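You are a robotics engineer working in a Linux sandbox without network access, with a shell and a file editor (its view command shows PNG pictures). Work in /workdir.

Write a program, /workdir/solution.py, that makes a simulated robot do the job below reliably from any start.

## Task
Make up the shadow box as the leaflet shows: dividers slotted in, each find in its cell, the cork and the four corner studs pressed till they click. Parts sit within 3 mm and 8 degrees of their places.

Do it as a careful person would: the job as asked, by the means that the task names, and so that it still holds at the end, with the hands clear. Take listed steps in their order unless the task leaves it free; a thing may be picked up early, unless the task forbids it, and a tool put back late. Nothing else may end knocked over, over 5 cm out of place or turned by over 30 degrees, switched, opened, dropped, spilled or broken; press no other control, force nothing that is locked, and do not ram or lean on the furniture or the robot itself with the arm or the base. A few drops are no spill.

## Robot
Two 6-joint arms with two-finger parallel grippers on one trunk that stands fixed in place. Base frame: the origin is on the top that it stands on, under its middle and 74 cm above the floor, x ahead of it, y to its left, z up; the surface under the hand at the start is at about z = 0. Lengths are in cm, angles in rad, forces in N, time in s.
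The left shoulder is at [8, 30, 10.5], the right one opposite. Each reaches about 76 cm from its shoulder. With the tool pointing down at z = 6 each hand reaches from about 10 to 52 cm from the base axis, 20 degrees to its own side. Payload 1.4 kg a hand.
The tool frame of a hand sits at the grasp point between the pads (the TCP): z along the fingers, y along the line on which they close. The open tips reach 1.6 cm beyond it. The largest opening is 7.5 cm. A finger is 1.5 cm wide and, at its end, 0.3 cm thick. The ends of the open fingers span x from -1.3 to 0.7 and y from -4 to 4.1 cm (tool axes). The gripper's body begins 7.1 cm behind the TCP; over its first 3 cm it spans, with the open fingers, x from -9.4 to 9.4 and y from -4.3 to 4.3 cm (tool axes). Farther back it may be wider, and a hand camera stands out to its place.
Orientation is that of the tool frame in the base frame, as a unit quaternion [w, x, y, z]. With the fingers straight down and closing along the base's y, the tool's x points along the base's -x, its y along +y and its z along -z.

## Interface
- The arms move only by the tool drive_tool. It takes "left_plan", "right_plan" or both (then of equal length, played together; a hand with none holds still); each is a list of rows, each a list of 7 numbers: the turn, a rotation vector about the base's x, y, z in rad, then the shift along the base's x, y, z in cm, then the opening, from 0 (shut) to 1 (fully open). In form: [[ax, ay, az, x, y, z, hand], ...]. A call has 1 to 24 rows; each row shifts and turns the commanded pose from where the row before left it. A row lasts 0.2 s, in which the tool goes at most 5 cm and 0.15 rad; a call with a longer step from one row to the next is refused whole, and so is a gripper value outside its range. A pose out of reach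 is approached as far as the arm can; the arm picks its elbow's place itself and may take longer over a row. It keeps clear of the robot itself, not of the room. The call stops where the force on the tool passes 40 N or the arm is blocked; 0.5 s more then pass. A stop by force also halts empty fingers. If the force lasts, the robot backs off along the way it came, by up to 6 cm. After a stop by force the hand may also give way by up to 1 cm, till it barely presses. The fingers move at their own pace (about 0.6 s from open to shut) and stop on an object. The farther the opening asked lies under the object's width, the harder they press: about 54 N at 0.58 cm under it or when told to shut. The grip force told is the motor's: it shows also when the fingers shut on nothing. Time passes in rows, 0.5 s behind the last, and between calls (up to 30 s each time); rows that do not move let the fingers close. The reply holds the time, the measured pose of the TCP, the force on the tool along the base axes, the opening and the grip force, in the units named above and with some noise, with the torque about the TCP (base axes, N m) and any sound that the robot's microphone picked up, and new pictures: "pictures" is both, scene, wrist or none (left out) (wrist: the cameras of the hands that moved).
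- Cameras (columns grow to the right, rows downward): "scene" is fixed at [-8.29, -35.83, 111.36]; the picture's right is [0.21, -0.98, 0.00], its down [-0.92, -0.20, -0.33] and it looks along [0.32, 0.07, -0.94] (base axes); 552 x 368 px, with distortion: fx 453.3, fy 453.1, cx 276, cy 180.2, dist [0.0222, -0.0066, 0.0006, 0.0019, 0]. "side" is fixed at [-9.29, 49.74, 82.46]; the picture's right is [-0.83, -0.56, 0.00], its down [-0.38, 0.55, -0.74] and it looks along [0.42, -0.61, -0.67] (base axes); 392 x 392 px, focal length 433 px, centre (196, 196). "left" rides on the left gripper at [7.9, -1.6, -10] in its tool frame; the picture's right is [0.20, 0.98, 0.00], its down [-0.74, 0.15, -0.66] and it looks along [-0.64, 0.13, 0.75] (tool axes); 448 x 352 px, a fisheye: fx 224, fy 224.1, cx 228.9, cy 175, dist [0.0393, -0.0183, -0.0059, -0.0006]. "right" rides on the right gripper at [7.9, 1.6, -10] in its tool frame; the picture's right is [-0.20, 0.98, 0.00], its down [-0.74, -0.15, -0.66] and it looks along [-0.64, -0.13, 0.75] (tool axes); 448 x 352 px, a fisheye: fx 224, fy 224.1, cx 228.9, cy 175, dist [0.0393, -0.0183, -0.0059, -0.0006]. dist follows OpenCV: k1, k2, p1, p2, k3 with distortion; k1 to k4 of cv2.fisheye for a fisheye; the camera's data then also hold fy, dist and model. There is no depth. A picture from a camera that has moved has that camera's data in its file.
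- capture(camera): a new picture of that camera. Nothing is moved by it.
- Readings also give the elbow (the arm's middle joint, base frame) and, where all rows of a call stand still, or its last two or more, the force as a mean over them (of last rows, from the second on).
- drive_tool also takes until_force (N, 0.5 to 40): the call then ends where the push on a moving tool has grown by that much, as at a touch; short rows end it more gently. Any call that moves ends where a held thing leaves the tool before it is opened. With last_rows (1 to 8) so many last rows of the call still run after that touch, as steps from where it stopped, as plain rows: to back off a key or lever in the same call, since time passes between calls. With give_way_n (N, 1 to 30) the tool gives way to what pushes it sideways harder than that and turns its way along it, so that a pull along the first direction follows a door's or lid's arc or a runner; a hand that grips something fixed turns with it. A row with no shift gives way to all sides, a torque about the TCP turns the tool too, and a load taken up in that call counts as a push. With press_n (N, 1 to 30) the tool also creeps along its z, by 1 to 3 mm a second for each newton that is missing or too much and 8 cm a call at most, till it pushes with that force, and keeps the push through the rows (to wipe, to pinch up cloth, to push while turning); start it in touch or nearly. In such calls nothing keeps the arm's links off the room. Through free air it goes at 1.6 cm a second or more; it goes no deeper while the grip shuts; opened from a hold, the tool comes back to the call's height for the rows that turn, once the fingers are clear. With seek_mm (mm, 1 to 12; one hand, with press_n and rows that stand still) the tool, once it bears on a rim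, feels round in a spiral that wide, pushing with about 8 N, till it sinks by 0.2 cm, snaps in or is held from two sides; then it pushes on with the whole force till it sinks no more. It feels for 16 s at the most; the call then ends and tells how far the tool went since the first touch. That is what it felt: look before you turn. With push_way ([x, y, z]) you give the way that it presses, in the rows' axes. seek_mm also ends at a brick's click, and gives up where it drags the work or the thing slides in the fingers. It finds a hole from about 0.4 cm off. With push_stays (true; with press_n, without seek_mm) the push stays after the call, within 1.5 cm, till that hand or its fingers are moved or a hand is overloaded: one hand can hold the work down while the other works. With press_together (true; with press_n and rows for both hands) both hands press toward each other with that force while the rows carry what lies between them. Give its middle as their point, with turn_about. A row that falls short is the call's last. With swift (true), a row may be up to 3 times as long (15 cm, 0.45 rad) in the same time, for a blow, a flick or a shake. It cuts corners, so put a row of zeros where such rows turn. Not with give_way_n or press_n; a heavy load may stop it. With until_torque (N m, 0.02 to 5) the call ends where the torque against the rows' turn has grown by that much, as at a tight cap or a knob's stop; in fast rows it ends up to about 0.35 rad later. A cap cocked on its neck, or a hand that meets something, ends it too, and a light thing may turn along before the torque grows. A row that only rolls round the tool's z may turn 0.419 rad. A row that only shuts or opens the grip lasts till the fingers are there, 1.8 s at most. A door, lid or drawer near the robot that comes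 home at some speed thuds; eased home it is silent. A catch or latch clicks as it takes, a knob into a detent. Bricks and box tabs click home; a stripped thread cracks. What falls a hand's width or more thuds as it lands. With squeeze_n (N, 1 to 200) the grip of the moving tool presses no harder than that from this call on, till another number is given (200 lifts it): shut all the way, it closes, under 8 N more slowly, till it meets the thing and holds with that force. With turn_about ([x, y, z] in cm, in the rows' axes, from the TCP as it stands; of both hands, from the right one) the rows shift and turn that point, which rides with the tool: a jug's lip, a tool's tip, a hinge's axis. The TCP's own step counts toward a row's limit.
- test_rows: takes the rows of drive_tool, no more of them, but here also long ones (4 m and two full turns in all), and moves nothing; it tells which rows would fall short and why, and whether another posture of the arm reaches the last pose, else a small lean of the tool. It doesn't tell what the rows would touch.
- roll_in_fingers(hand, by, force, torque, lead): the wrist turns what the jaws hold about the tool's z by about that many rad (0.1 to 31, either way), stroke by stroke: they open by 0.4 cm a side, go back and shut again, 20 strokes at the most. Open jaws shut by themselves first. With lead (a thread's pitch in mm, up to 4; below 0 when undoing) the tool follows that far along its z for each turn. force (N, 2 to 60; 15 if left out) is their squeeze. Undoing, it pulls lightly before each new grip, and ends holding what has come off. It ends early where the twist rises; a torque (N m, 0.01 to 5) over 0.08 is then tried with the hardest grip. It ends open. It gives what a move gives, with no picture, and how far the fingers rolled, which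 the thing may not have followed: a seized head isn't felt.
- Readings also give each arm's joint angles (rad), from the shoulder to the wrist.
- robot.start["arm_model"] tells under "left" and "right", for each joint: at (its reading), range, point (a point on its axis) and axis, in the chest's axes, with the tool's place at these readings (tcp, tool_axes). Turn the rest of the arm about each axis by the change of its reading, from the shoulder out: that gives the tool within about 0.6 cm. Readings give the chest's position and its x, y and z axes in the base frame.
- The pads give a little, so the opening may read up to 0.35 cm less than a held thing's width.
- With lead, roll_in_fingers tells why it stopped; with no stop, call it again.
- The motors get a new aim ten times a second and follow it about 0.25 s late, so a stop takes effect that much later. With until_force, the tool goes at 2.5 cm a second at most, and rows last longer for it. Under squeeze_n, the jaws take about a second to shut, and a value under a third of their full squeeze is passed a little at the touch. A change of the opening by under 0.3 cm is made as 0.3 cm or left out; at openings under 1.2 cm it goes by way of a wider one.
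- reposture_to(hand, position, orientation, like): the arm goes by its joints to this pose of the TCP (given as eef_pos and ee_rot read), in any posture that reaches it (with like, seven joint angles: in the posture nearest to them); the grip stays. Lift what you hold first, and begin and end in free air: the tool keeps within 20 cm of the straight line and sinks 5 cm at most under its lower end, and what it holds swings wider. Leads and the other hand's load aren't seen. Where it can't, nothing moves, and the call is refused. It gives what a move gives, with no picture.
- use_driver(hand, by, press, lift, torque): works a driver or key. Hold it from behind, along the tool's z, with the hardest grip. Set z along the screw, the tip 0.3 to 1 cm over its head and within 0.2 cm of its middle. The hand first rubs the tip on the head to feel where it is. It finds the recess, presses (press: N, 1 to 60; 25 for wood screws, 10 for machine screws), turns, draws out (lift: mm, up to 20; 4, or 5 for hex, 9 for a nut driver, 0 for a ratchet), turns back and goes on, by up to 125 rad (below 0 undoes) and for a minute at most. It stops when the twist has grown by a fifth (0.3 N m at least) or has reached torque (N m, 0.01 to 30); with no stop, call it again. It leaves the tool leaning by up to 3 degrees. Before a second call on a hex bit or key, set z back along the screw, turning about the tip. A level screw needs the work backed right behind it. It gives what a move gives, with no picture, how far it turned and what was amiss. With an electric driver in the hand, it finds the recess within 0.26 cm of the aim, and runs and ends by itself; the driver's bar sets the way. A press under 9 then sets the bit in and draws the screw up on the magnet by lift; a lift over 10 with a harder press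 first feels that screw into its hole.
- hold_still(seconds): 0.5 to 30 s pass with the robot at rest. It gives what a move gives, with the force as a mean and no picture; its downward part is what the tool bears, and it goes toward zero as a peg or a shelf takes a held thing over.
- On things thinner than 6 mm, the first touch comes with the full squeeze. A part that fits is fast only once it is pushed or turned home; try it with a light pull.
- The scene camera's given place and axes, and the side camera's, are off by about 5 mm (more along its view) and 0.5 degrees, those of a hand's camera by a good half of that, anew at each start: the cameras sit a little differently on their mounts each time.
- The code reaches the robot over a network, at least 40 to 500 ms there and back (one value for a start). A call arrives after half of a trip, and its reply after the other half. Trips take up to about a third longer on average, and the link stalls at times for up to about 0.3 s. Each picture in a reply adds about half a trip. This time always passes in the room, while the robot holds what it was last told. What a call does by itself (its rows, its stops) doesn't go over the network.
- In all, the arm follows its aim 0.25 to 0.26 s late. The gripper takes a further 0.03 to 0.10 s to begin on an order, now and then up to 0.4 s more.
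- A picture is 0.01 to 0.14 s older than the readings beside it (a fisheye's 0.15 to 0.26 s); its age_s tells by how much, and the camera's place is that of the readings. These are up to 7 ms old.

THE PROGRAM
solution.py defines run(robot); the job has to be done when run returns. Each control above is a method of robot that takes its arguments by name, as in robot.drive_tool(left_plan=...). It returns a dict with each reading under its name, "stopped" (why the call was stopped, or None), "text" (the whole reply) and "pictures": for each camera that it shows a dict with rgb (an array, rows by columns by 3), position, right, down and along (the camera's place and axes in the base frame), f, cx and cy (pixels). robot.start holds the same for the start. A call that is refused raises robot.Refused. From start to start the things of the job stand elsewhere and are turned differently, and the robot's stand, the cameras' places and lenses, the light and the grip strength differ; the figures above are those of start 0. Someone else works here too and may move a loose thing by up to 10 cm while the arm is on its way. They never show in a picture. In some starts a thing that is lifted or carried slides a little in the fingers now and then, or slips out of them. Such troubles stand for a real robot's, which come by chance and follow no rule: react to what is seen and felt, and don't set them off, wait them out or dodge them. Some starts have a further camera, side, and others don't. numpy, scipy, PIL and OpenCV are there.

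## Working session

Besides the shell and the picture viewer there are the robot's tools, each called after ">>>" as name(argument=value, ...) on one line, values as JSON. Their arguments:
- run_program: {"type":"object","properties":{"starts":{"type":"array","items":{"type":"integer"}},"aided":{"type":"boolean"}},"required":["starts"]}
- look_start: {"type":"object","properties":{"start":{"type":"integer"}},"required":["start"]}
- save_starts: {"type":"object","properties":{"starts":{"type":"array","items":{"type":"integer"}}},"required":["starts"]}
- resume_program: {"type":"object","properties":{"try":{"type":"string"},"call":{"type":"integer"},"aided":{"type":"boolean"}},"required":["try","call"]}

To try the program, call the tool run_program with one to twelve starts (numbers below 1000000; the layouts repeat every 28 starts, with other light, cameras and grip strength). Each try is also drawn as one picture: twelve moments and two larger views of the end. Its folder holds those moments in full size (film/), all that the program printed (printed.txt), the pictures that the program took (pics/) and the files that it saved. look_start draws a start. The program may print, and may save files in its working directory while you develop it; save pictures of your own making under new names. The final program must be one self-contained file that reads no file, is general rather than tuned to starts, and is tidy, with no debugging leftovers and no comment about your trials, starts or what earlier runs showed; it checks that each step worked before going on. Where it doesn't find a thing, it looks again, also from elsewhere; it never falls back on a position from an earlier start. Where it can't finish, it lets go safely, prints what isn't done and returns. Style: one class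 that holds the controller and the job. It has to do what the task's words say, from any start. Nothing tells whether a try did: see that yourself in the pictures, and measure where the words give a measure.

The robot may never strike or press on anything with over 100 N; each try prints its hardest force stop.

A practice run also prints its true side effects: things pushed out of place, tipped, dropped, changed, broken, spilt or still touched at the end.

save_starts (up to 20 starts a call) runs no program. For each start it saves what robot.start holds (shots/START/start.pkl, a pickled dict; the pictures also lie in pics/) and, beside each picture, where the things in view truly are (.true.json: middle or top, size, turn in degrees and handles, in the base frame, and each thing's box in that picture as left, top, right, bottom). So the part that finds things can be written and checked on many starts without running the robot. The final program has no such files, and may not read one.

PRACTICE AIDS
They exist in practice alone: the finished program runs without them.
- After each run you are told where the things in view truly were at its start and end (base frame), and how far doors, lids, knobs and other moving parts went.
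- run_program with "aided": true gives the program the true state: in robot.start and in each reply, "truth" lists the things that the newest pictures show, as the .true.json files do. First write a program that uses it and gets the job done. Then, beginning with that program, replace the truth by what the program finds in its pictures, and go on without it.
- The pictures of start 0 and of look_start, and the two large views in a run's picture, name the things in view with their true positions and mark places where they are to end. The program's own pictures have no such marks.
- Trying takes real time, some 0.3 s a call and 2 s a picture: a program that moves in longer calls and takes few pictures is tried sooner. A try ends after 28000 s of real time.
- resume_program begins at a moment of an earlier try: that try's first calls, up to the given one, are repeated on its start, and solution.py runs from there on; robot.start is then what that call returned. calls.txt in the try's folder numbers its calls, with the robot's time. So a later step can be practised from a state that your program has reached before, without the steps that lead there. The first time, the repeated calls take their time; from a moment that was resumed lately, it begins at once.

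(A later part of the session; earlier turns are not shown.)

```bash
cd /workdir && wc -l src/*.py && cat src/m_job.py
```

```text
   105 src/a_geometry.py
   128 src/b_arm.py
   107 src/c_models.py
   146 src/d_vision.py
   226 src/e_things.py
   194 src/f_search.py
   451 src/m_job.py
    99 src/n_find.py
   127 src/o_plan.py
   138 src/p_pick.py
   273 src/q_put.py
   103 src/r_work.py
  2097 total
# ------------------------------------------------------------------------------------ the controller

# The calibration state: per arm ten joint errors and the camera's [shift, turn] on its mount; then the box.
ERRORS = {"left": slice(0, 10), "right": slice(16, 26)}
MOUNT = {"left": slice(10, 16), "right": slice(26, 32)}
BOX_STATE = slice(32, 36)  # x, y, yaw, z
STATE_SPREAD = np.array(([0.03] * 6 + [0.015] * 4 + [0.2, 0.2, 0.45] + [0.005] * 3) * 2 + [1.5, 1.5, 0.06, 0.05])
ARM_NOISE = np.array([0.05] * 3 + [0.003] * 3)  # what the arm's model leaves unexplained, at the tool
CLEAR_HEIGHT = 5.2  # above everything that lies on the table
PARKED_HEIGHT = 40  # the least height of a parked tool
CARRY_HEIGHT = 5.9  # of a carried part's bottom
TAPS = [(0, 0), (0, 0), (0.07, 0), (-0.07, 0), (0, 0.07), (0, -0.07), (0.14, 0), (-0.14, 0), (0.09, 0.09), (-0.09, -0.09),
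        (0.09, -0.09), (-0.09, 0.09)]  # where to try a seat, along the fingers' width and across it
BERTH = np.array([0, 2.0, 0, 0, 0])  # the clearances wanted on the way; the leaflet slides off at a touch
LEAST_ROOM = np.array([0.2, -2.8, -4.0, 0.2, 0.2])  # the clearances of a stance where there is no better one
UNREACHABLE = 100  # the cost of a stance that can't be taken
GLIMPSED, FOUND = 0.3, 0.5  # the least ratings of a part seen from afar and from near by


def cheapest(plans):
    return min(filter(None, plans), key=lambda plan: plan.cost, default=None)


class ShadowBoxJob:
    """Controls the two arms and does the job."""

    def __init__(self, robot):
        self.robot, self.reply = robot, robot.start
        self.aim = {hand: self.reading(hand) for hand in HANDS}
        self.grip = {hand: min(FULL_OPENING, self.reply[hand + "_opening"]) for hand in HANDS}
        self.state, self.covariance = np.zeros(len(STATE_SPREAD)), np.diag(STATE_SPREAD ** 2)
        self.lag = {hand: np.zeros(6) for hand in HANDS}  # how far the joints come to rest short of their aim
        self.held = None  # the part in the fingers, its hand and its pose in the tool's axes
        self.clicked = None  # whether the part taken last has clicked home or popped off again; None before either
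        self.lenses = {hand: lens_of(self.reply["pictures"][hand]) for hand in HANDS}
        self.views = []  # the latest pictures of all the table
        self.parts = [Record(kind=kind, pose=None, seat=None, confirmed=False, home=False) for kind in KINDS for _ in kind.goals]
        self.shunned = []  # (hand, joint angles, price) of stances that didn't work
        self.stances = {}  # those worked out for the plan in the making
        self.mirages = []  # (kind, spot) where a part seemed to be and wasn't
        self.leaflet = self.table = self.rack = None

    # ---- where things are

    def reading(self, hand):
        return pose_from_reading(self.reply[hand + "_eef_pos"], self.reply[hand + "_ee_rot"])

    def angles(self, hand):
        """The joint angles by the motors, worked out from the finer reading of the tool's pose."""
        q = joints_for(hand, self.reading(hand))
        return np.delete(self.reply[hand + "_joint angles"], 2) if q is None else q

    def links(self, hand, q=None, state=None):
        q, state = self.angles(hand) if q is None else q, self.state if state is None else state
        return forward(hand, q + joint_errors(state[ERRORS[hand]], q))

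    def tool(self, hand, q=None, state=None):
        """The true pose of the tool."""
        return self.links(hand, q, state)[3]

    def mount(self, hand, state=None):
        """The camera's pose in the tool's axes."""
        return nudged(CAMERA[hand], (self.state if state is None else state)[MOUNT[hand]])

    def camera(self, hand, q=None, state=None):
        return self.tool(hand, q, state) @ self.mount(hand, state)

    def box(self, state=None):
        return flat_pose(*(self.state if state is None else state)[BOX_STATE])

    def filled_box(self):
        contents = [(part.kind.solid, part.seat) for part in self.parts if part.seat is not None]
        return model(BOX.cones, BOX.blocks, [BOX.lines], contents=contents)

    def angles_for(self, hand, T):
        """The motor angles that truly bring the tool to this pose, or None."""
        q = joints_for(hand, T)
        if q is None:
            return None
        errors = self.state[ERRORS[hand]]
        return q - joint_errors(errors, q - joint_errors(errors, q))

    def place_of(self, part):
        """Where a part stands, loose or in the box; None while it is held or not found."""
        return part.pose if part.seat is None else self.box() @ part.seat

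    def in_box(self, where):
        return (abs(offset(self.box(), where)[:2]) < (BOX_LENGTH, BOX_WIDTH)).all()

    def obstacles(self, but=None):
        """The models and poses of what lies on the table."""
        found = [(BOX, self.box()), (RACK, self.rack), (FEET, np.eye(4))]
        found += [(part.kind.solid, self.place_of(part)) for part in self.parts if part is not but]
        return [(solid, where) for solid, where in found if where is not None]

    def gap_to_things(self, points, but=None):
        """Each point's distance from the nearest thing on the table, up to a few cm."""
        gaps = np.full(len(points), 6.0)
        for solid, where in self.obstacles(but):
            local = apply(inverse(where), points)
            if norm(local, axis=1).min() < solid.reach + 6:
                gaps = np.minimum(gaps, distance_to(solid, local))
        return gaps

    def clearances(self, hand, q, other_q=None, loaded=True):
        """The arm's least distances from the robot's body, the leaflet, the table's edge, the other arm and things below."""
        links = self.links(hand, q)
        arm = link_spheres(links)
        spheres = np.vstack([arm, finger_spheres(links)])
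        low = arm[arm[:, 2] - arm[:, 3] < CLEAR_HEIGHT]
        body = (body_gaps(links) + 2 * (np.arange(len(FIXED_SPHERES) + 5) >= len(FIXED_SPHERES))).min()
        if loaded and self.held and self.held.hand == hand:
            load = apply(links[3] @ self.held.pose, np.c_[np.linspace(-1, 1, 7) * self.held.part.kind.radius, np.zeros((7, 2))])
            spheres = np.vstack([spheres, np.c_[load + (0, 0, 1), np.ones(7)]])
            low = np.vstack([low, np.c_[load, np.full(7, 0.6)][load[:, 2] < CLEAR_HEIGHT]])
            body = min(body, sphere_gaps(spheres[-7:], FIXED_SPHERES).min())
        centres, radii = spheres[:, :3], spheres[:, 3]
        return np.array([body, (leaflet_gap(apply(inverse(self.leaflet), centres)) - radii).min() - 1.6,
                         ((self.table[:, 2] - centres[:, :2] @ self.table[:, :2].T).min(1) - radii).min(),
                         sphere_gaps(spheres, link_spheres(self.links(OTHER[hand], other_q))).min() - 1,
                         (np.minimum(low[:, 2], self.gap_to_things(low[:, :3])) - low[:, 3]).min() if len(low) else 6])

    # ---- moving

    def rows_through(self, hand, poses, step=4.9, turn_step=0.148):
        """The rows that lead from the hand's aim through these poses of its readings, and its aims before and after each.

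        The rows are rounded as the robot takes them, each making up for the one before.
        """
        rows, aims = [], [self.aim[hand]]
        for T in poses:
            count = int(max(norm(turn_of(T @ inverse(aims[-1]))) / turn_step, norm(T[:3, 3] - aims[-1][:3, 3]) / step)) + 1
            for left in range(count, 0, -1):
                aim = aims[-1]
                turn, shift = (turn_of(T @ inverse(aim)) / left).round(4), ((T[:3, 3] - aim[:3, 3]) / left).round(2)
                rows.append([*turn.tolist(), *shift.tolist(), self.grip[hand] / FULL_OPENING])
                aims.append(pose(aim[:3, 3] + shift, turn) @ shifted(aim, -aim[:3, 3]))
        return rows, aims

    def drive(self, hand, poses=(), grip=None, still=0, step=4.9, picture=False, **options):
        """Command the tool through these poses of its readings, at most step a row. Tells whether all rows ran."""
        self.grip[hand] = self.grip[hand] if grip is None else float(np.clip(grip, 0, FULL_OPENING))
        rows, aims = self.rows_through(hand, poses, step)
        rows += [[0.0] * 6 + [self.grip[hand] / FULL_OPENING]] * max(still, not rows)
        for first in range(0, len(rows), 24):
            shown = {"pictures": "wrist"} if picture and first + 24 >= len(rows) else {}
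            self.reply = self.robot.drive_tool(**{hand + "_plan": rows[first:first + 24]}, **shown, **options)
            for sound in re.findall(r"\b(snap|pop)\b", self.reply["text"]):
                self.clicked = sound == "snap"
            short = re.search(r"out of reach\D*(\d+)", self.reply["text"])
            if self.reply["stopped"] or short:
                by_rows = step < 1 and not self.reply["stopped"]
                self.aim[hand] = aims[:first + int(short[1])][-1] if by_rows else self.reading(hand)
                return False
        self.aim[hand] = aims[-1]
        return True

    def in_reach(self, hand, path):
        """Whether the robot would take the arm through these joint angles."""
        some = [path[i] for i in np.unique(np.linspace(0, len(path) - 1, 24).round().astype(int))]
        rows, _ = self.rows_through(hand, [forward(hand, q)[3] for q in some], np.inf, np.inf)
        return "fall short" not in self.robot.test_rows(**{hand + "_plan": rows})["text"]

    def leg(self, hand, start, goal):
        """Joint angles, one set a row, that lead from start to goal with the tool's height changing evenly."""
        ends = [forward(hand, q)[3] for q in (start, goal)]
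        probes = [forward(hand, start + (goal - start) * share)[3] for share in np.linspace(0, 1, 7)]
        steps = np.array([offset(a, b) for a, b in zip(probes, probes[1:])])
        count = int(6 * max(norm(steps[:, :3], axis=1).max() / 4, norm(steps[:, 3:], axis=1).max() / 0.14)) + 1
        shares = np.clip((np.arange(count + 1) + 0.5) / count, 0, 1)
        path = []
        for share in shares[:-1]:
            q = start + (goal - start) * share
            T = forward(hand, q)[3]
            dip = ends[0][2, 3] + (ends[1][2, 3] - ends[0][2, 3]) * share - T[2, 3]
            lifted = joints_for(hand, raised(T, dip)) if dip > 0 and T[2, 3] < 16 else q
            path.append(lifted if joint_margin(lifted) > 0.01 else q)
        return path + [goal]

    def route(self, hand, start, goal, onward):
        """A clear path between two sets of joint angles, drawn in toward the shoulder where need be, or None."""
        def drawn_in(q, roll):
            return np.array([q[0], -0.12, 1.85, 1.41, np.pi / 2, roll])

        def is_clear(q, berth):
            """Whether the arm is no nearer to anything than it has to be at the ends."""
            place = forward(hand, q)[3][:3, 3]
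            needed = np.min([berth, *[gaps + 0.15 * berth * norm(place - end) for gaps, end in ends]], 0)
            return (self.clearances(hand, q) > needed - 0.3).all()

        ends = [(self.clearances(hand, q), forward(hand, q)[3][:3, 3]) for q in (start, goal)]
        middle = (start + goal) / 2
        detours = ([], [drawn_in(middle, middle[5])], [drawn_in(start, start[5])], [drawn_in(goal, goal[5])],
                   [drawn_in(start, start[5]), drawn_in(goal, goal[5])],
                   [np.r_[start[0], 0.1, 1.6, 1.2, np.pi / 2, start[5]], np.r_[goal[0], 0.1, 1.6, 1.2, np.pi / 2, goal[5]]])
        for berth in (BERTH, 0 * BERTH):
            for stops in detours:
                corners = [start, *stops, goal]
                path = [q for a, b in zip(corners, corners[1:]) for q in self.leg(hand, a, b)]
                if all(is_clear(q, berth) for q in path) and self.in_reach(hand, [*path, *onward]):
                    return path
        return None

    def travel(self, hand, goal, onward=(), grip=None, **options):
        """Take the arm through free air to these joint angles, if it can go on to those onward. Tells whether it got there."""
        if grip is not None and grip < self.grip[hand] - 0.3:
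            self.drive(hand, grip=grip)
        path = self.route(hand, self.angles(hand), goal, onward)
        return path is not None and self.drive(hand, [forward(hand, q)[3] for q in path], grip, **options)

    def park(self, hand):
        """Fold the arm up out of the other's way."""
        if self.reading(hand)[2, 3] > PARKED_HEIGHT:
            return True
        return any(self.clearances(hand, q).min() > 0 and self.travel(hand, q)
                   for q in (PARKED + [azimuth, 0, 0, 0, 0, 0] for azimuth in (-0.3, 0, 0.4, -0.8)))

    def give(self, hand, q):
        """How far each joint gives way to a newton that pushes the fingertips up."""
        _, slope = linearised(lambda angles: apply(self.tool(hand, angles), (0, 0, TIP))[2:], q)
        return slope[0] / JOINT_STIFFNESS

    def glide(self, hand, T, push=0.0, **options):
        """Move straight to a true pose of the tool, allowing for the joints' lag, and aim beyond it to push down there."""
        q = self.angles_for(hand, T)
        return q is not None and self.drive(hand, [forward(hand, q + self.lag[hand] - push * self.give(hand, q))[3]], **options)

    def settle(self, hand, T, tolerance, lever=0.0, upright=0.6, run_up=0.8):
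        """Bring the tool to a true pose within tolerance, also at lever from it; a miss in height counts by upright.

        The joints' friction leaves them short by an amount that depends on their way, so each try comes down
        on the pose in the same way, with every joint moving, and corrects the aim by what the last one missed.
        """
        goal, above = self.angles_for(hand, T), self.angles_for(hand, raised(T, run_up))
        if goal is None or above is None:
            return False
        way = np.where(above - goal < -0.003, -1, 1) * np.maximum(abs(above - goal), 0.014)
        for attempt in range(5):
            aim = goal + self.lag[hand]
            if not self.drive(hand, [forward(hand, aim + way * share)[3] for share in (1, 1, 0.45, 0)], still=2):
                if self.reply["stopped"]:
                    return False
                self.drive(hand, [forward(hand, aim)[3]], still=2)
                return norm(offset(T, self.tool(hand))[:3]) < 0.5 + tolerance
            here = self.tool(hand)
            miss = norm([*(here[:3, 3] - T[:3, 3]) * (1, 1, upright), lever * turn_of(here @ inverse(T))[2]])
            if self.reply[hand + "_force"][2] > 10 and miss > tolerance:
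                break
            self.lag[hand] = np.clip(self.lag[hand] + (goal - self.angles(hand)) * (0.7 if attempt > 1 else 1), -0.03, 0.03)
            if miss < (tolerance * (1 + attempt / 4) if attempt < 4 else 0.5 + tolerance):
                return True
        self.lag[hand] = np.zeros(6)
        return False

    # ---- looking

    def view_of(self, name, picture):
        """A picture with what is needed to measure in it."""
        hand = name if name in HANDS else None
        view = Record(hand=hand, image=picture["rgb"].astype(np.float32), lens=lens_of(picture), gripper=None)
        view.tones = colours(view.image)
        if hand:
            view.q = self.angles(hand)
            view.camera = self.camera(hand)
            view.gripper = inverse(self.mount(hand)), self.reply[hand + "_opening"]
        else:
            view.camera = pose_from_axes(picture["position"], [picture[axis] for axis in ("right", "down", "along")])
        arms = [link_spheres(self.links(side))[~HAND_SPHERES | (side != hand)] for side in HANDS]
        view.clear = clear_pixels(view.lens, view.camera, np.vstack([FIXED_SPHERES, *arms]), view.gripper)
        return view

    def look(self, name):
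        """A new picture, or the one that came with the last move."""
        pictures = self.reply.get("pictures") or {}
        picture = pictures.pop(name, None) or self.robot.capture(camera=name)["pictures"][name]
        return self.view_of(name, picture)

    def look_from(self, hand, q, grip=None, onward=()):
        """A picture from these joint angles, or None. At rest in free air, an aim that has strayed is set right."""
        if not self.travel(hand, q, onward, grip=grip, still=2, picture=True):
            return None
        strayed = offset(self.aim[hand], self.reading(hand))
        if norm(strayed[:3]) > 0.8 or norm(strayed[3:]) > 0.04:
            self.aim[hand] = self.reading(hand)
        return self.look(hand)

    def viewpoints(self, hand, heights):
        """Joint angles all round the arm from which its camera looks down on the table."""
        found = []
        side = -1 if hand == "left" else 1
        for azimuth in np.arange(-90, 106, 15) * DEG * side:
            for radius in (22, 29, 36, 42):
                place = SHOULDER[hand][:2] + radius * np.array([np.cos(azimuth), np.sin(azimuth)])
                for yaw, lean in ((0, 0), (-50, -10), (50, -10), (-95, -20), (95, -20)):
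                    options = (self.angles_for(hand, tool_pose((*place, z), azimuth + yaw * DEG, lean * DEG)) for z in heights)
                    q = next((q for q in options if joint_margin(q) > 0.07), None)
                    if q is not None and self.clearances(hand, q).min() > 1.6 and guard_gap(q, FULL_OPENING) > 1:
                        found.append(q)
        return found

    def shows(self, camera, view, points):
        """How well a camera at this pose, masked like the view, shows each point: 0 (not) to 1 (near, from above)."""
        local = apply(inverse(camera), points)
        distance = norm(local, axis=1)
        visible = sample(view.clear, project(view.lens, local)[None])[0] > 200
        return visible * np.clip((camera[2, 3] / distance - 0.5) * 4, 0, 1) * np.clip((55 - distance) / 15, 0, 1)

    def blank_view(self, hand, opening=FULL_OPENING):
        """The lens of a hand's camera and what the gripper leaves of its picture."""
        lens = self.lenses[hand]
        return Record(lens=lens, clear=clear_pixels(lens, np.eye(4), np.empty((0, 4)), (inverse(self.mount(hand)), opening)))

    def sweep(self, centre=None):
        """Picture all the table that the arms reach, or the part of it round a place. Returns the views."""
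        spots = GRID[::3, ::3].reshape(-1, 2)
        spots = np.c_[spots, np.zeros(len(spots))]
        nearest = np.min([norm(spots[:, :2] - SHOULDER[hand][:2], axis=1) for hand in HANDS], 0)
        behind = apply(inverse(self.leaflet), spots)
        spots = spots[(nearest > 8) & (nearest < 64) & (spots[:, 0] > -4) & (behind[:, 0] < np.where(abs(behind[:, 1]) < 21, 0, 14))
                      & ((self.table[:, 2] - spots[:, :2] @ self.table[:, :2].T).min(1) > 5)]
        if centre is not None:
            spots = spots[norm(spots[:, :2] - centre[:2, 3], axis=1) < 14]
        options = []
        for hand in HANDS:
            blank = self.blank_view(hand)
            options += [(hand, q, self.shows(self.camera(hand, q), blank, spots)) for q in self.viewpoints(hand, (14.5, 13, 11))]
        wanted, chosen = np.ones(len(spots)), []
        while options and len(chosen) < 14:
            best = max(options, key=lambda option: option[2] @ wanted)
            if best[2] @ wanted < min(10, len(spots) / 20):
                break
            chosen.append(best)
            wanted *= 1 - 0.9 * best[2]
        lower_first = sorted(HANDS, key=lambda hand: self.reading(hand)[2, 3] > PARKED_HEIGHT)
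        return [view for hand in lower_first for view in self.tour(hand, [q for side, q, _ in chosen if side == hand])]

    def tour(self, hand, stops):
        """Pictures from each of these joint angles, the nearest first."""
        views, stops = [], list(stops)
        if stops:
            self.park(OTHER[hand])
        while stops:
            stops.sort(key=lambda q: norm(q - self.angles(hand)))
            views.append(self.look_from(hand, stops.pop(0), FULL_OPENING))
        return [view for view in views if view]

    # ---- calibration

    def learn(self, clues):
        self.state, self.covariance = estimate(self.state, self.covariance, clues, self.state)

    def finger_clue(self, hand):
        """Where the camera sits on its mount, from the open fingers, which stand still in its pictures."""
        views = [view for view in self.views if view.hand == hand and view.gripper[1] > FULL_OPENING - 0.1]
        image = np.median([view.image for view in views], 0)
        steady = Record(image=image, lens=views[0].lens, clear=np.full(image.shape[:2], 255, np.uint8))
        found = fit(steady, OPEN_FINGERS, inverse(CAMERA[hand]), [0.3] * 3 + [0.005] * 3, (8, 6, 4, 3, 2, 1.5))
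        trust = found.information * (found.share > 0.6)
        return lambda state: offset(found.pose, inverse(self.mount(hand, state))), trust

    def fit_box(self, view, others=(), flipped=False):
        """Fit the box in a hand's picture. The result also holds the clue that this gives on the state."""
        def expected(state):
            return inverse(self.camera(view.hand, view.q, state)) @ self.box(state)

        guess = expected(self.state)
        _, J = linearised(lambda state: offset(guess, expected(state)), self.state)
        from_tool = inverse(self.tool(view.hand, view.q)) @ self.box()
        _, K = linearised(lambda step: offset(from_tool, nudged(np.eye(4), step) @ from_tool), np.zeros(6))
        noise = K @ np.diag(ARM_NOISE ** 2) @ K.T
        spread = J @ self.covariance @ J.T + noise
        doubt = np.sqrt(np.trace(spread[:3, :3]) + 100 * np.trace(spread[3:, 3:]))
        guess, fits = guess @ flat_pose(0, 0, np.pi * flipped), []
        solid = self.filled_box()
        draws = np.random.default_rng(0).multivariate_normal(np.zeros(6), spread, int(6 * np.sqrt(spread[2, 2]))) * 1.3
        for step in [np.zeros(6), *draws, *-draws]:
            starts = scan(view, solid, nudged(guess, step), min(11, 2 * doubt), np.arange(-10, 11, 2.5) * DEG, 0.4) if doubt > 0.5 else []
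            fits += [fit(view, solid, guess, spread * 4, (8, 8, 6, 6, 5, 4, 3, 2, 1.5), start, others)
                     for start in starts[:2 if fits else 1 + round(doubt)] or [guess]]
            found = max(fits, key=lambda each: each.count * each.share)
            if found.share > 0.55 or doubt < 1.5:
                break
        trust = np.linalg.inv(np.linalg.inv(found.information + 1e-3 * np.eye(6)) * 4 + noise)
        found.clue = lambda state: offset(found.pose, expected(state)), trust
        found.good = found.share > 0.55 and found.count > 70
        return found

    def box_views(self, hand, count):
        """Joint angles, unlike each other, from which the hand's camera sees much of the box."""
        points = apply(self.box(), CELL_POINTS)
        blank = self.blank_view(hand)
        options = [(self.shows(camera, blank, points).mean() * min(1.0, 26 / norm(camera[:3, 3] - points.mean(0))), q)
                   for q in self.viewpoints(hand, (9, 7.5)) for camera in [self.camera(hand, q)]]
        chosen = []
        while options and len(chosen) < count:
            chosen.append(max(options, key=lambda o: o[0] * min([1.5] + [norm(o[1] - q) for q in chosen]) ** 0.5)[1])
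        return chosen

    def calibrate(self, close):
        """Work out each arm's errors and the box's pose from pictures of the fingers and of the box, close ones first.

        Tells whether the box stood still from the first close view to the last and both hands saw it well.
        """
        box = find_box(close)
        mean, covariance = np.r_[np.zeros(BOX_STATE.start), box[:2, 3], yaw_of(box), 0], np.diag(STATE_SPREAD ** 2)
        fingers = [self.finger_clue(hand) for hand in HANDS]
        self.state, self.covariance = estimate(mean, covariance, fingers, mean)
        if sum(self.fit_box(view, flipped=True).count - self.fit_box(view).count for view in self.best_of_box(close)[:4]) > 0:
            mean[BOX_STATE][2] += np.pi
            self.state[BOX_STATE][2] += np.pi
        clues = {}
        for view in self.best_of_box(close) * 2 + self.best_of_box([view for view in self.views if view.hand]):
            found = None if id(view) in clues else self.fit_box(view)
            if found and found.good and (any(view is each for each in close) or surprise(found.clue, self.state) < 150):
                clues[id(view)] = found.clue
                self.state, self.covariance = estimate(mean, covariance, fingers + list(clues.values()), self.state)
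        for view in self.views:
            if view.hand:
                view.camera = self.camera(view.hand, view.q)
        agreeing = [id(view) in clues and surprise(clues[id(view)], self.state) < 60 for view in close]
        return agreeing[0] and agreeing[-1] and {view.hand for view, good in zip(close, agreeing) if good} == set(HANDS)

    def best_of_box(self, views):
        """The views that show a fair part of the box, the best first."""
        points = apply(self.box(), CELL_POINTS)
        rated = [(self.shows(view.camera, view, points).mean(), view) for view in views]
        return [view for share, view in sorted(rated, key=lambda pair: -pair[0]) if share > 0.2]

    def map_room(self):
        self.leaflet = find_leaflet(self.views)
        self.table = table_edge(self.views)

    def survey(self):
        """Find the leaflet, the table, the box and the parts, and calibrate both arms."""
        self.views = [self.look(name) for name in list(self.reply["pictures"])]
        self.map_room()
        box = find_box(self.views)
        self.state[BOX_STATE] = *box[:2, 3], yaw_of(box), 0
        self.views += self.sweep()
        box = find_box(self.views)
        self.state[BOX_STATE] = *box[:2, 3], yaw_of(box), 0
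        for _ in range(3):
            right, left = (self.box_views(hand, 4) for hand in ("right", "left"))
            close = self.tour("right", right[:1]) + self.tour("right", right[1:]) + self.tour("left", left) + self.tour("right", right[:1])
            self.views += close
            if self.calibrate(close):
                break
        self.map_room()
        self.views = [view for view in self.views if view.hand]
        self.rack = find_rack(self.views, self.open_table(GRID, 4))
        self.take_stock(self.views)
```

```bash
cd /workdir && cat src/q_put.py
```

```text
    # ---- putting in

    def match_held(self, view, spread, steps):
        """The held part's best fit in a picture, starting from each [shift, turn] about the spot where it is pinched."""
        held, kind = self.held, self.held.part.kind
        eye = inverse(self.mount(held.hand))
        expected, tool = eye @ held.pose, inverse(held.pose)
        brightness = np.median(sample(view.image, project(view.lens, apply(expected, kind.face))[None]))
        bare = Record(image=view.image * np.float32(np.clip(60 / (brightness + 1), 1, 3)), tones=view.tones, lens=view.lens,
                      clear=np.full_like(view.clear, 255))
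        fingers = [(fingers_model(held.width - 0.1), eye)]
        pinch = flat_pose(*apply(tool, (0, 0, 1))[:2], np.arctan2(-tool[0, 1], tool[1, 1]), kind.band[1] - 0.4)

        def moved(step):
            return nudged(pinch, step) @ inverse(pinch)

        _, J = linearised(lambda step: offset(np.eye(4), moved(step)), np.zeros(6))
        spread = J @ np.diag(np.array(spread) ** 2) @ J.T
        fits = [fit(bare, kind.solid, expected, spread, (2.5, 2, 1.5, 1.5), expected @ moved(step), fingers) for step in steps]
        for found in fits:
            found.shift = norm(offset(expected @ pinch, found.pose @ pinch)[:3])
            found.merit = found.share * (0.4 + 0.6 * looks_like(kind, bare, found.pose)) - 0.1 * found.shift
        return max(fits, key=lambda each: each.merit)

    def fit_held(self, view):
        """Correct the held part's pose in the tool's axes by a picture, also where it has slid in the fingers."""
        held, kind = self.held, self.held.part.kind
        yaw = 0.01 if kind.period == np.pi else 0.04 if kind.period else 1e-4
        found = self.match_held(view, [0.2, 0.03, 0.01, 0.006, 0.012, yaw], [(x, 0, 0, 0, 0, 0) for x in np.linspace(-0.5, 0.5, 9)])
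        if found.shift > 0.22 or found.merit < 0.6:
            steps = [(x, 0, z, 0, pitch / max(1, kind.radius), 0)
                     for x in np.linspace(-0.9, 0.9, 7) for z in (0.3, 0.1, -0.1, -0.35, -0.6) for pitch in (-0.3, 0, 0.3)]
            slid = self.match_held(view, [0.4, 0.03, 0.3, 0.01, 0.15, yaw], steps)
            if slid.merit > max(0.6, found.merit + (0.15 if found.shift < 0.22 else -0.05)) and max(slid.shift, found.shift) > 0.22:
                found, held.doubt = slid, 0.3
        if found.merit > min(0.6, 0.35 + found.shift / 3):
            held.pose = self.mount(held.hand) @ found.pose
            if kind.pressed and found.shift > 0.6:
                held.taps = len(TAPS)  # too near the pads' edge to be pressed; it has to be taken anew

    def sight_box(self, view):
        """The box's pose as this picture shows it, even if it was moved; None where it doesn't show."""
        def fitted(shift, turn):
            others = [(part.kind.solid, inverse(view.camera) @ part.pose) for part in self.parts
                      if part.seat is None and part.pose is not None and shift < 1]
            if self.held:
                others.append((self.held.part.kind.solid, inverse(self.mount(view.hand)) @ self.held.pose))
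            self.covariance[BOX_STATE, BOX_STATE] += np.diag([shift, shift, turn, 0]) ** 2
            return self.fit_box(view, others)

        found = fitted(0.05, 0.003)
        if found.share < 0.76:
            covariance = self.covariance.copy()
            elsewhere = fitted(4, 0.1)
            if elsewhere.good and elsewhere.share > found.share + 0.08:
                self.learn([elsewhere.clue])
                view.camera = self.camera(view.hand, view.q)
                found = fitted(0.2, 0.02)
            else:
                self.covariance = covariance
        if not found.good:
            return None
        self.learn([found.clue])
        view.camera = self.camera(view.hand, view.q)
        return view.camera @ found.pose

    def find_box_again(self, hand):
        """Look for the box from other places. Tells whether it was found."""
        for q in self.box_views(hand, 4):
            view = self.look_from(hand, q)
            if view and self.sight_box(view) is not None:
                return True
        return False

    def stance_with_load(self, where):
        """The best way for the hand to stand with the held part at this pose, or None."""
        return self.stance(self.held.hand, self.held.part, where, Record(width=self.held.width, pose=inverse(self.held.pose)))

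    def deliver(self, goal):
        """Carry the held part to its goal in the box, put it in and let go. Tells whether it is in."""
        held, hand, kind = self.held, self.held.hand, self.held.part.kind
        for _ in range(8):
            expected = self.box()
            stance = self.stance_with_load(expected @ goal) if self.holding() and held.taps < len(TAPS) else None
            if stance is None:
                return False
            view = self.hover(hand, stance)
            if view is None or not self.holding():
                continue
            held.seat, held.opening, held.box = goal @ stance.spin, stance.opening, self.sight_box(view)
            if held.box is None and not self.find_box_again(hand):
                return False
            if held.box is not None and norm(offset(expected @ held.seat, self.box() @ held.seat)[:2]) < 1.5:
                self.fit_held(view)
                if self.insert() or self.clicked:
                    self.let_go(stance.opening)
                    held.part.seat, held.part.home = goal, bool(self.clicked) or not kind.pressed
                    return True
                self.ease(hand)
                self.rise(hand)
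                if kind.racked:
                    self.square_up()
                if norm(offset(expected, self.box())[:2]) > 1.5:
                    held.taps = 0
                elif not kind.racked or held.taps > 2:
                    self.shun(hand, stance, 2)
                    return False
        return False

    def tool_at(self, height, aside=(0, 0)):
        """The tool's pose with the held part this high over its seat, and aside of it along the fingers' width and across."""
        T = self.held.box @ self.held.seat @ inverse(self.held.pose)
        return shifted(T, apply(flat_pose(0, 0, yaw_of(T)), (*aside, height)))

    def miss(self):
        """How far the held part lies from its seat, in the seat's axes."""
        return offset(self.held.box @ self.held.seat, self.tool(self.held.hand) @ self.held.pose)

    def look_closely(self):
        """Measure the box and the held part anew. Returns how much that changes the tool's goal."""
        view, before = self.look(self.held.hand), self.tool_at(0)
        self.held.box = self.sight_box(view)
        if self.held.box is None or not self.holding():
            return np.inf
        self.fit_held(view)
        return norm(offset(before, self.tool_at(0))[:3])

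    def lower_to(self, height, aside):
        return self.glide(self.held.hand, self.tool_at(max(height - self.held.doubt, -0.45), aside), step=0.3, still=1)

    def insert(self):
        """Let the held part down into its seat, tapping round it where it doesn't go in. Tells whether it is in."""
        held, hand, kind = self.held, self.held.hand, self.held.part.kind
        depth, lever = kind.entry - held.seat[2, 3], kind.radius * kind.racked
        for _ in range(3):
            change = self.look_closely() if self.settle(hand, self.tool_at(depth + 0.45 + held.doubt), 0.3, lever) else np.inf
            if change > 1.5:
                return False
            if change < 0.3:
                break
        shallow = depth < 0.3  # only sight tells whether a part is in so shallow a seat
        entered = depth - (0.33 if kind.racked else 0.28 if kind.pressed else min(0.15, depth / 2))
        while held.taps < len(TAPS):
            aside, slack, went_in = TAPS[held.taps], 0.015 * held.taps, False
            held.taps += 1
            if not (self.settle(hand, self.tool_at(depth + 0.3 + held.doubt, aside), kind.play, lever)
                    and self.lower_to(depth - 0.75, aside)):
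                return False
            if kind.racked and (self.miss()[2] > depth - 0.55 or self.reply[hand + "_force"][2] > 3):
                self.lower_to(depth - 0.4, aside)
                self.wiggle(0.25 + slack)
                self.lower_to(depth - 0.75, aside)
            elif (slack or shallow) and self.miss()[2] > entered and not self.clicked:
                self.wiggle(0.25 + slack)
            touch, excess = self.tool(hand), self.miss()[2] - entered - slack
            if excess > (0.35 if shallow else 0.18 if kind.pressed else 0) and not self.clicked:
                self.bear_on(self.miss()[2] - depth)
            elif kind.pressed:
                self.press(touch)
                if self.clicked is not None:
                    return self.fasten(touch)
                went_in = excess < 0 and self.miss()[2] > -0.6
            else:
                went_in = self.work_in(aside, 0.2 + slack + held.doubt + 0.25 * shallow, min(0.5, depth / 4))
                if kind.racked or (went_in and not shallow):
                    return went_in
                self.ease(hand)
            if self.look_closely() > 1.5:
                return False
            if went_in and norm(self.miss()[:2]) < (0.5 if kind.pressed else 0.14 + slack):
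                return not kind.pressed or self.fasten(touch)
        return False

    def work_in(self, aside, enough, enough_if_firm):
        """Push the held part down till it stops, and wiggle it where that is too soon. Tells whether it got low enough."""
        for push in (3, 5, 7):
            before = np.inf
            while 0.05 < self.miss()[2] < before - 0.45:
                before = self.miss()[2]
                if not self.glide(self.held.hand, self.tool_at(max(before - 0.8, -0.45), aside), push, step=0.5, still=1):
                    return False
            stop = self.miss()[2]
            if stop > enough and push < 7:
                self.wiggle(0.3)
            if self.miss()[2] < enough or (push == 3 and stop - 0.07 < self.miss()[2] < enough_if_firm):
                return True
        return False

    def wiggle(self, radius):
        """Circle the held part round where it is aimed at, and turn it to and fro unless it is round."""
        hand, twist = self.held.hand, 0.06 * radius * (self.held.part.kind.period > 1)
        centre, place = self.aim[hand], pose(self.aim[hand][:3, 3])
        circling = [place @ flat_pose(radius * np.cos(angle), radius * np.sin(angle), twist * np.sin(1.5 * angle)) @ inverse(place) @ centre
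                    for angle in np.linspace(0, 4 * np.pi, 19)]
        self.drive(hand, [*circling, centre], still=1)

    def bear_on(self, excess):
        """Correct a slid part's pose along the camera's line of sight, as it touches what it seems to lie above by excess."""
        held = self.held
        if abs(excess) < 3 * held.doubt:
            sight = (inverse(held.pose) @ self.mount(held.hand))[:3, 3]
            held.pose, held.doubt = held.pose @ pose(-excess * sight / sight[2]), 0.0

    def press(self, touch):
        """Press the held part on from the tool's pose at the first touch, harder and harder till it clicks, then only lightly."""
        hand, T = self.held.hand, raised(touch, -0.3)
        for push in (6, 12, 18, 21.5, 25, 29):
            if self.clicked or not self.glide(hand, T, push, step=0.6, still=1):
                break
        self.glide(hand, T, 1, step=0.8)

    def fasten(self, touch):
        """Open the fingers round a pressed part; while it isn't home then, grip it anew where it stands and press again."""
        hand = self.held.hand
        for higher in (0.2, 0.3, 0.1, None):
            self.drive(hand, grip=self.held.opening, still=2)
            if self.clicked or higher is None or not self.settle(hand, raised(touch, higher), 0.1, upright=1):
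                return True
            self.drive(hand, grip=0, still=2)
            self.press(raised(touch, higher))

    def ease(self, hand):
        """Take back the push on the tool."""
        self.glide(hand, self.tool(hand), step=1.5)

    def let_go(self, opening):
        """Ease the push, open the fingers and leave upward. Returns where the part was left."""
        hand = self.held.hand
        self.ease(hand)
        where = self.tool(hand) @ self.held.pose
        self.drive(hand, grip=opening, still=1)
        self.held = None
        self.rise(hand, step=1.0, still=1, picture=True)
        return where

    def over_table(self, target=None):
        """Take the held part over the target, then over one free spot after another. Yields its pose there, the stance and a view."""
        held, hand = self.held, self.held.hand
        spots, here = self.free_spots(held.part), self.tool(hand) @ held.pose
        strain = (norm(spots - SHOULDER[hand][:2], axis=1) - 33) ** 2 / 4 + norm(spots - here[:2, 3], axis=1)
        turns = np.arange(0, held.part.kind.period + 0.01, np.pi / 4)
        for where in [target] * (target is not None) + [flat_pose(*spots[i], yaw) for i in np.argsort(strain)[:40:2] for yaw in turns]:
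            stance = self.stance_with_load(where)
            view = stance and self.hover(hand, stance)
            if not self.holding():
                return
            if view:
                yield where @ stance.spin, stance, view

    def square_up(self):
        """Press the held divider on the table, which turns it back where it has pivoted in the fingers, and feel how high it is held."""
        hand = self.held.hand
        for where, _, _ in self.over_table():
            T = where @ inverse(self.held.pose)
            pressed = self.settle(hand, raised(T, 2.0), 0.3) and self.glide(hand, T, 13, step=0.4, still=2)
            self.ease(hand)
            height = self.feel_table(hand, T) if pressed else None
            self.rise(hand)
            if height is not None:
                self.held.doubt = 0.4
                return self.bear_on(height)

    def set_down(self, target=None):
        """Set the held part down on the table, at the target or else at a free spot. Tells whether it stands there."""
        held, hand = self.held, self.held.hand
        for where, stance, view in self.over_table(target):
            self.fit_held(view)
            if self.feel_table(hand, where @ inverse(held.pose)) is not None:
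                held.part.pose = levelled(self.let_go(stance.opening))
                return True
            self.rise(hand)
        return False
```

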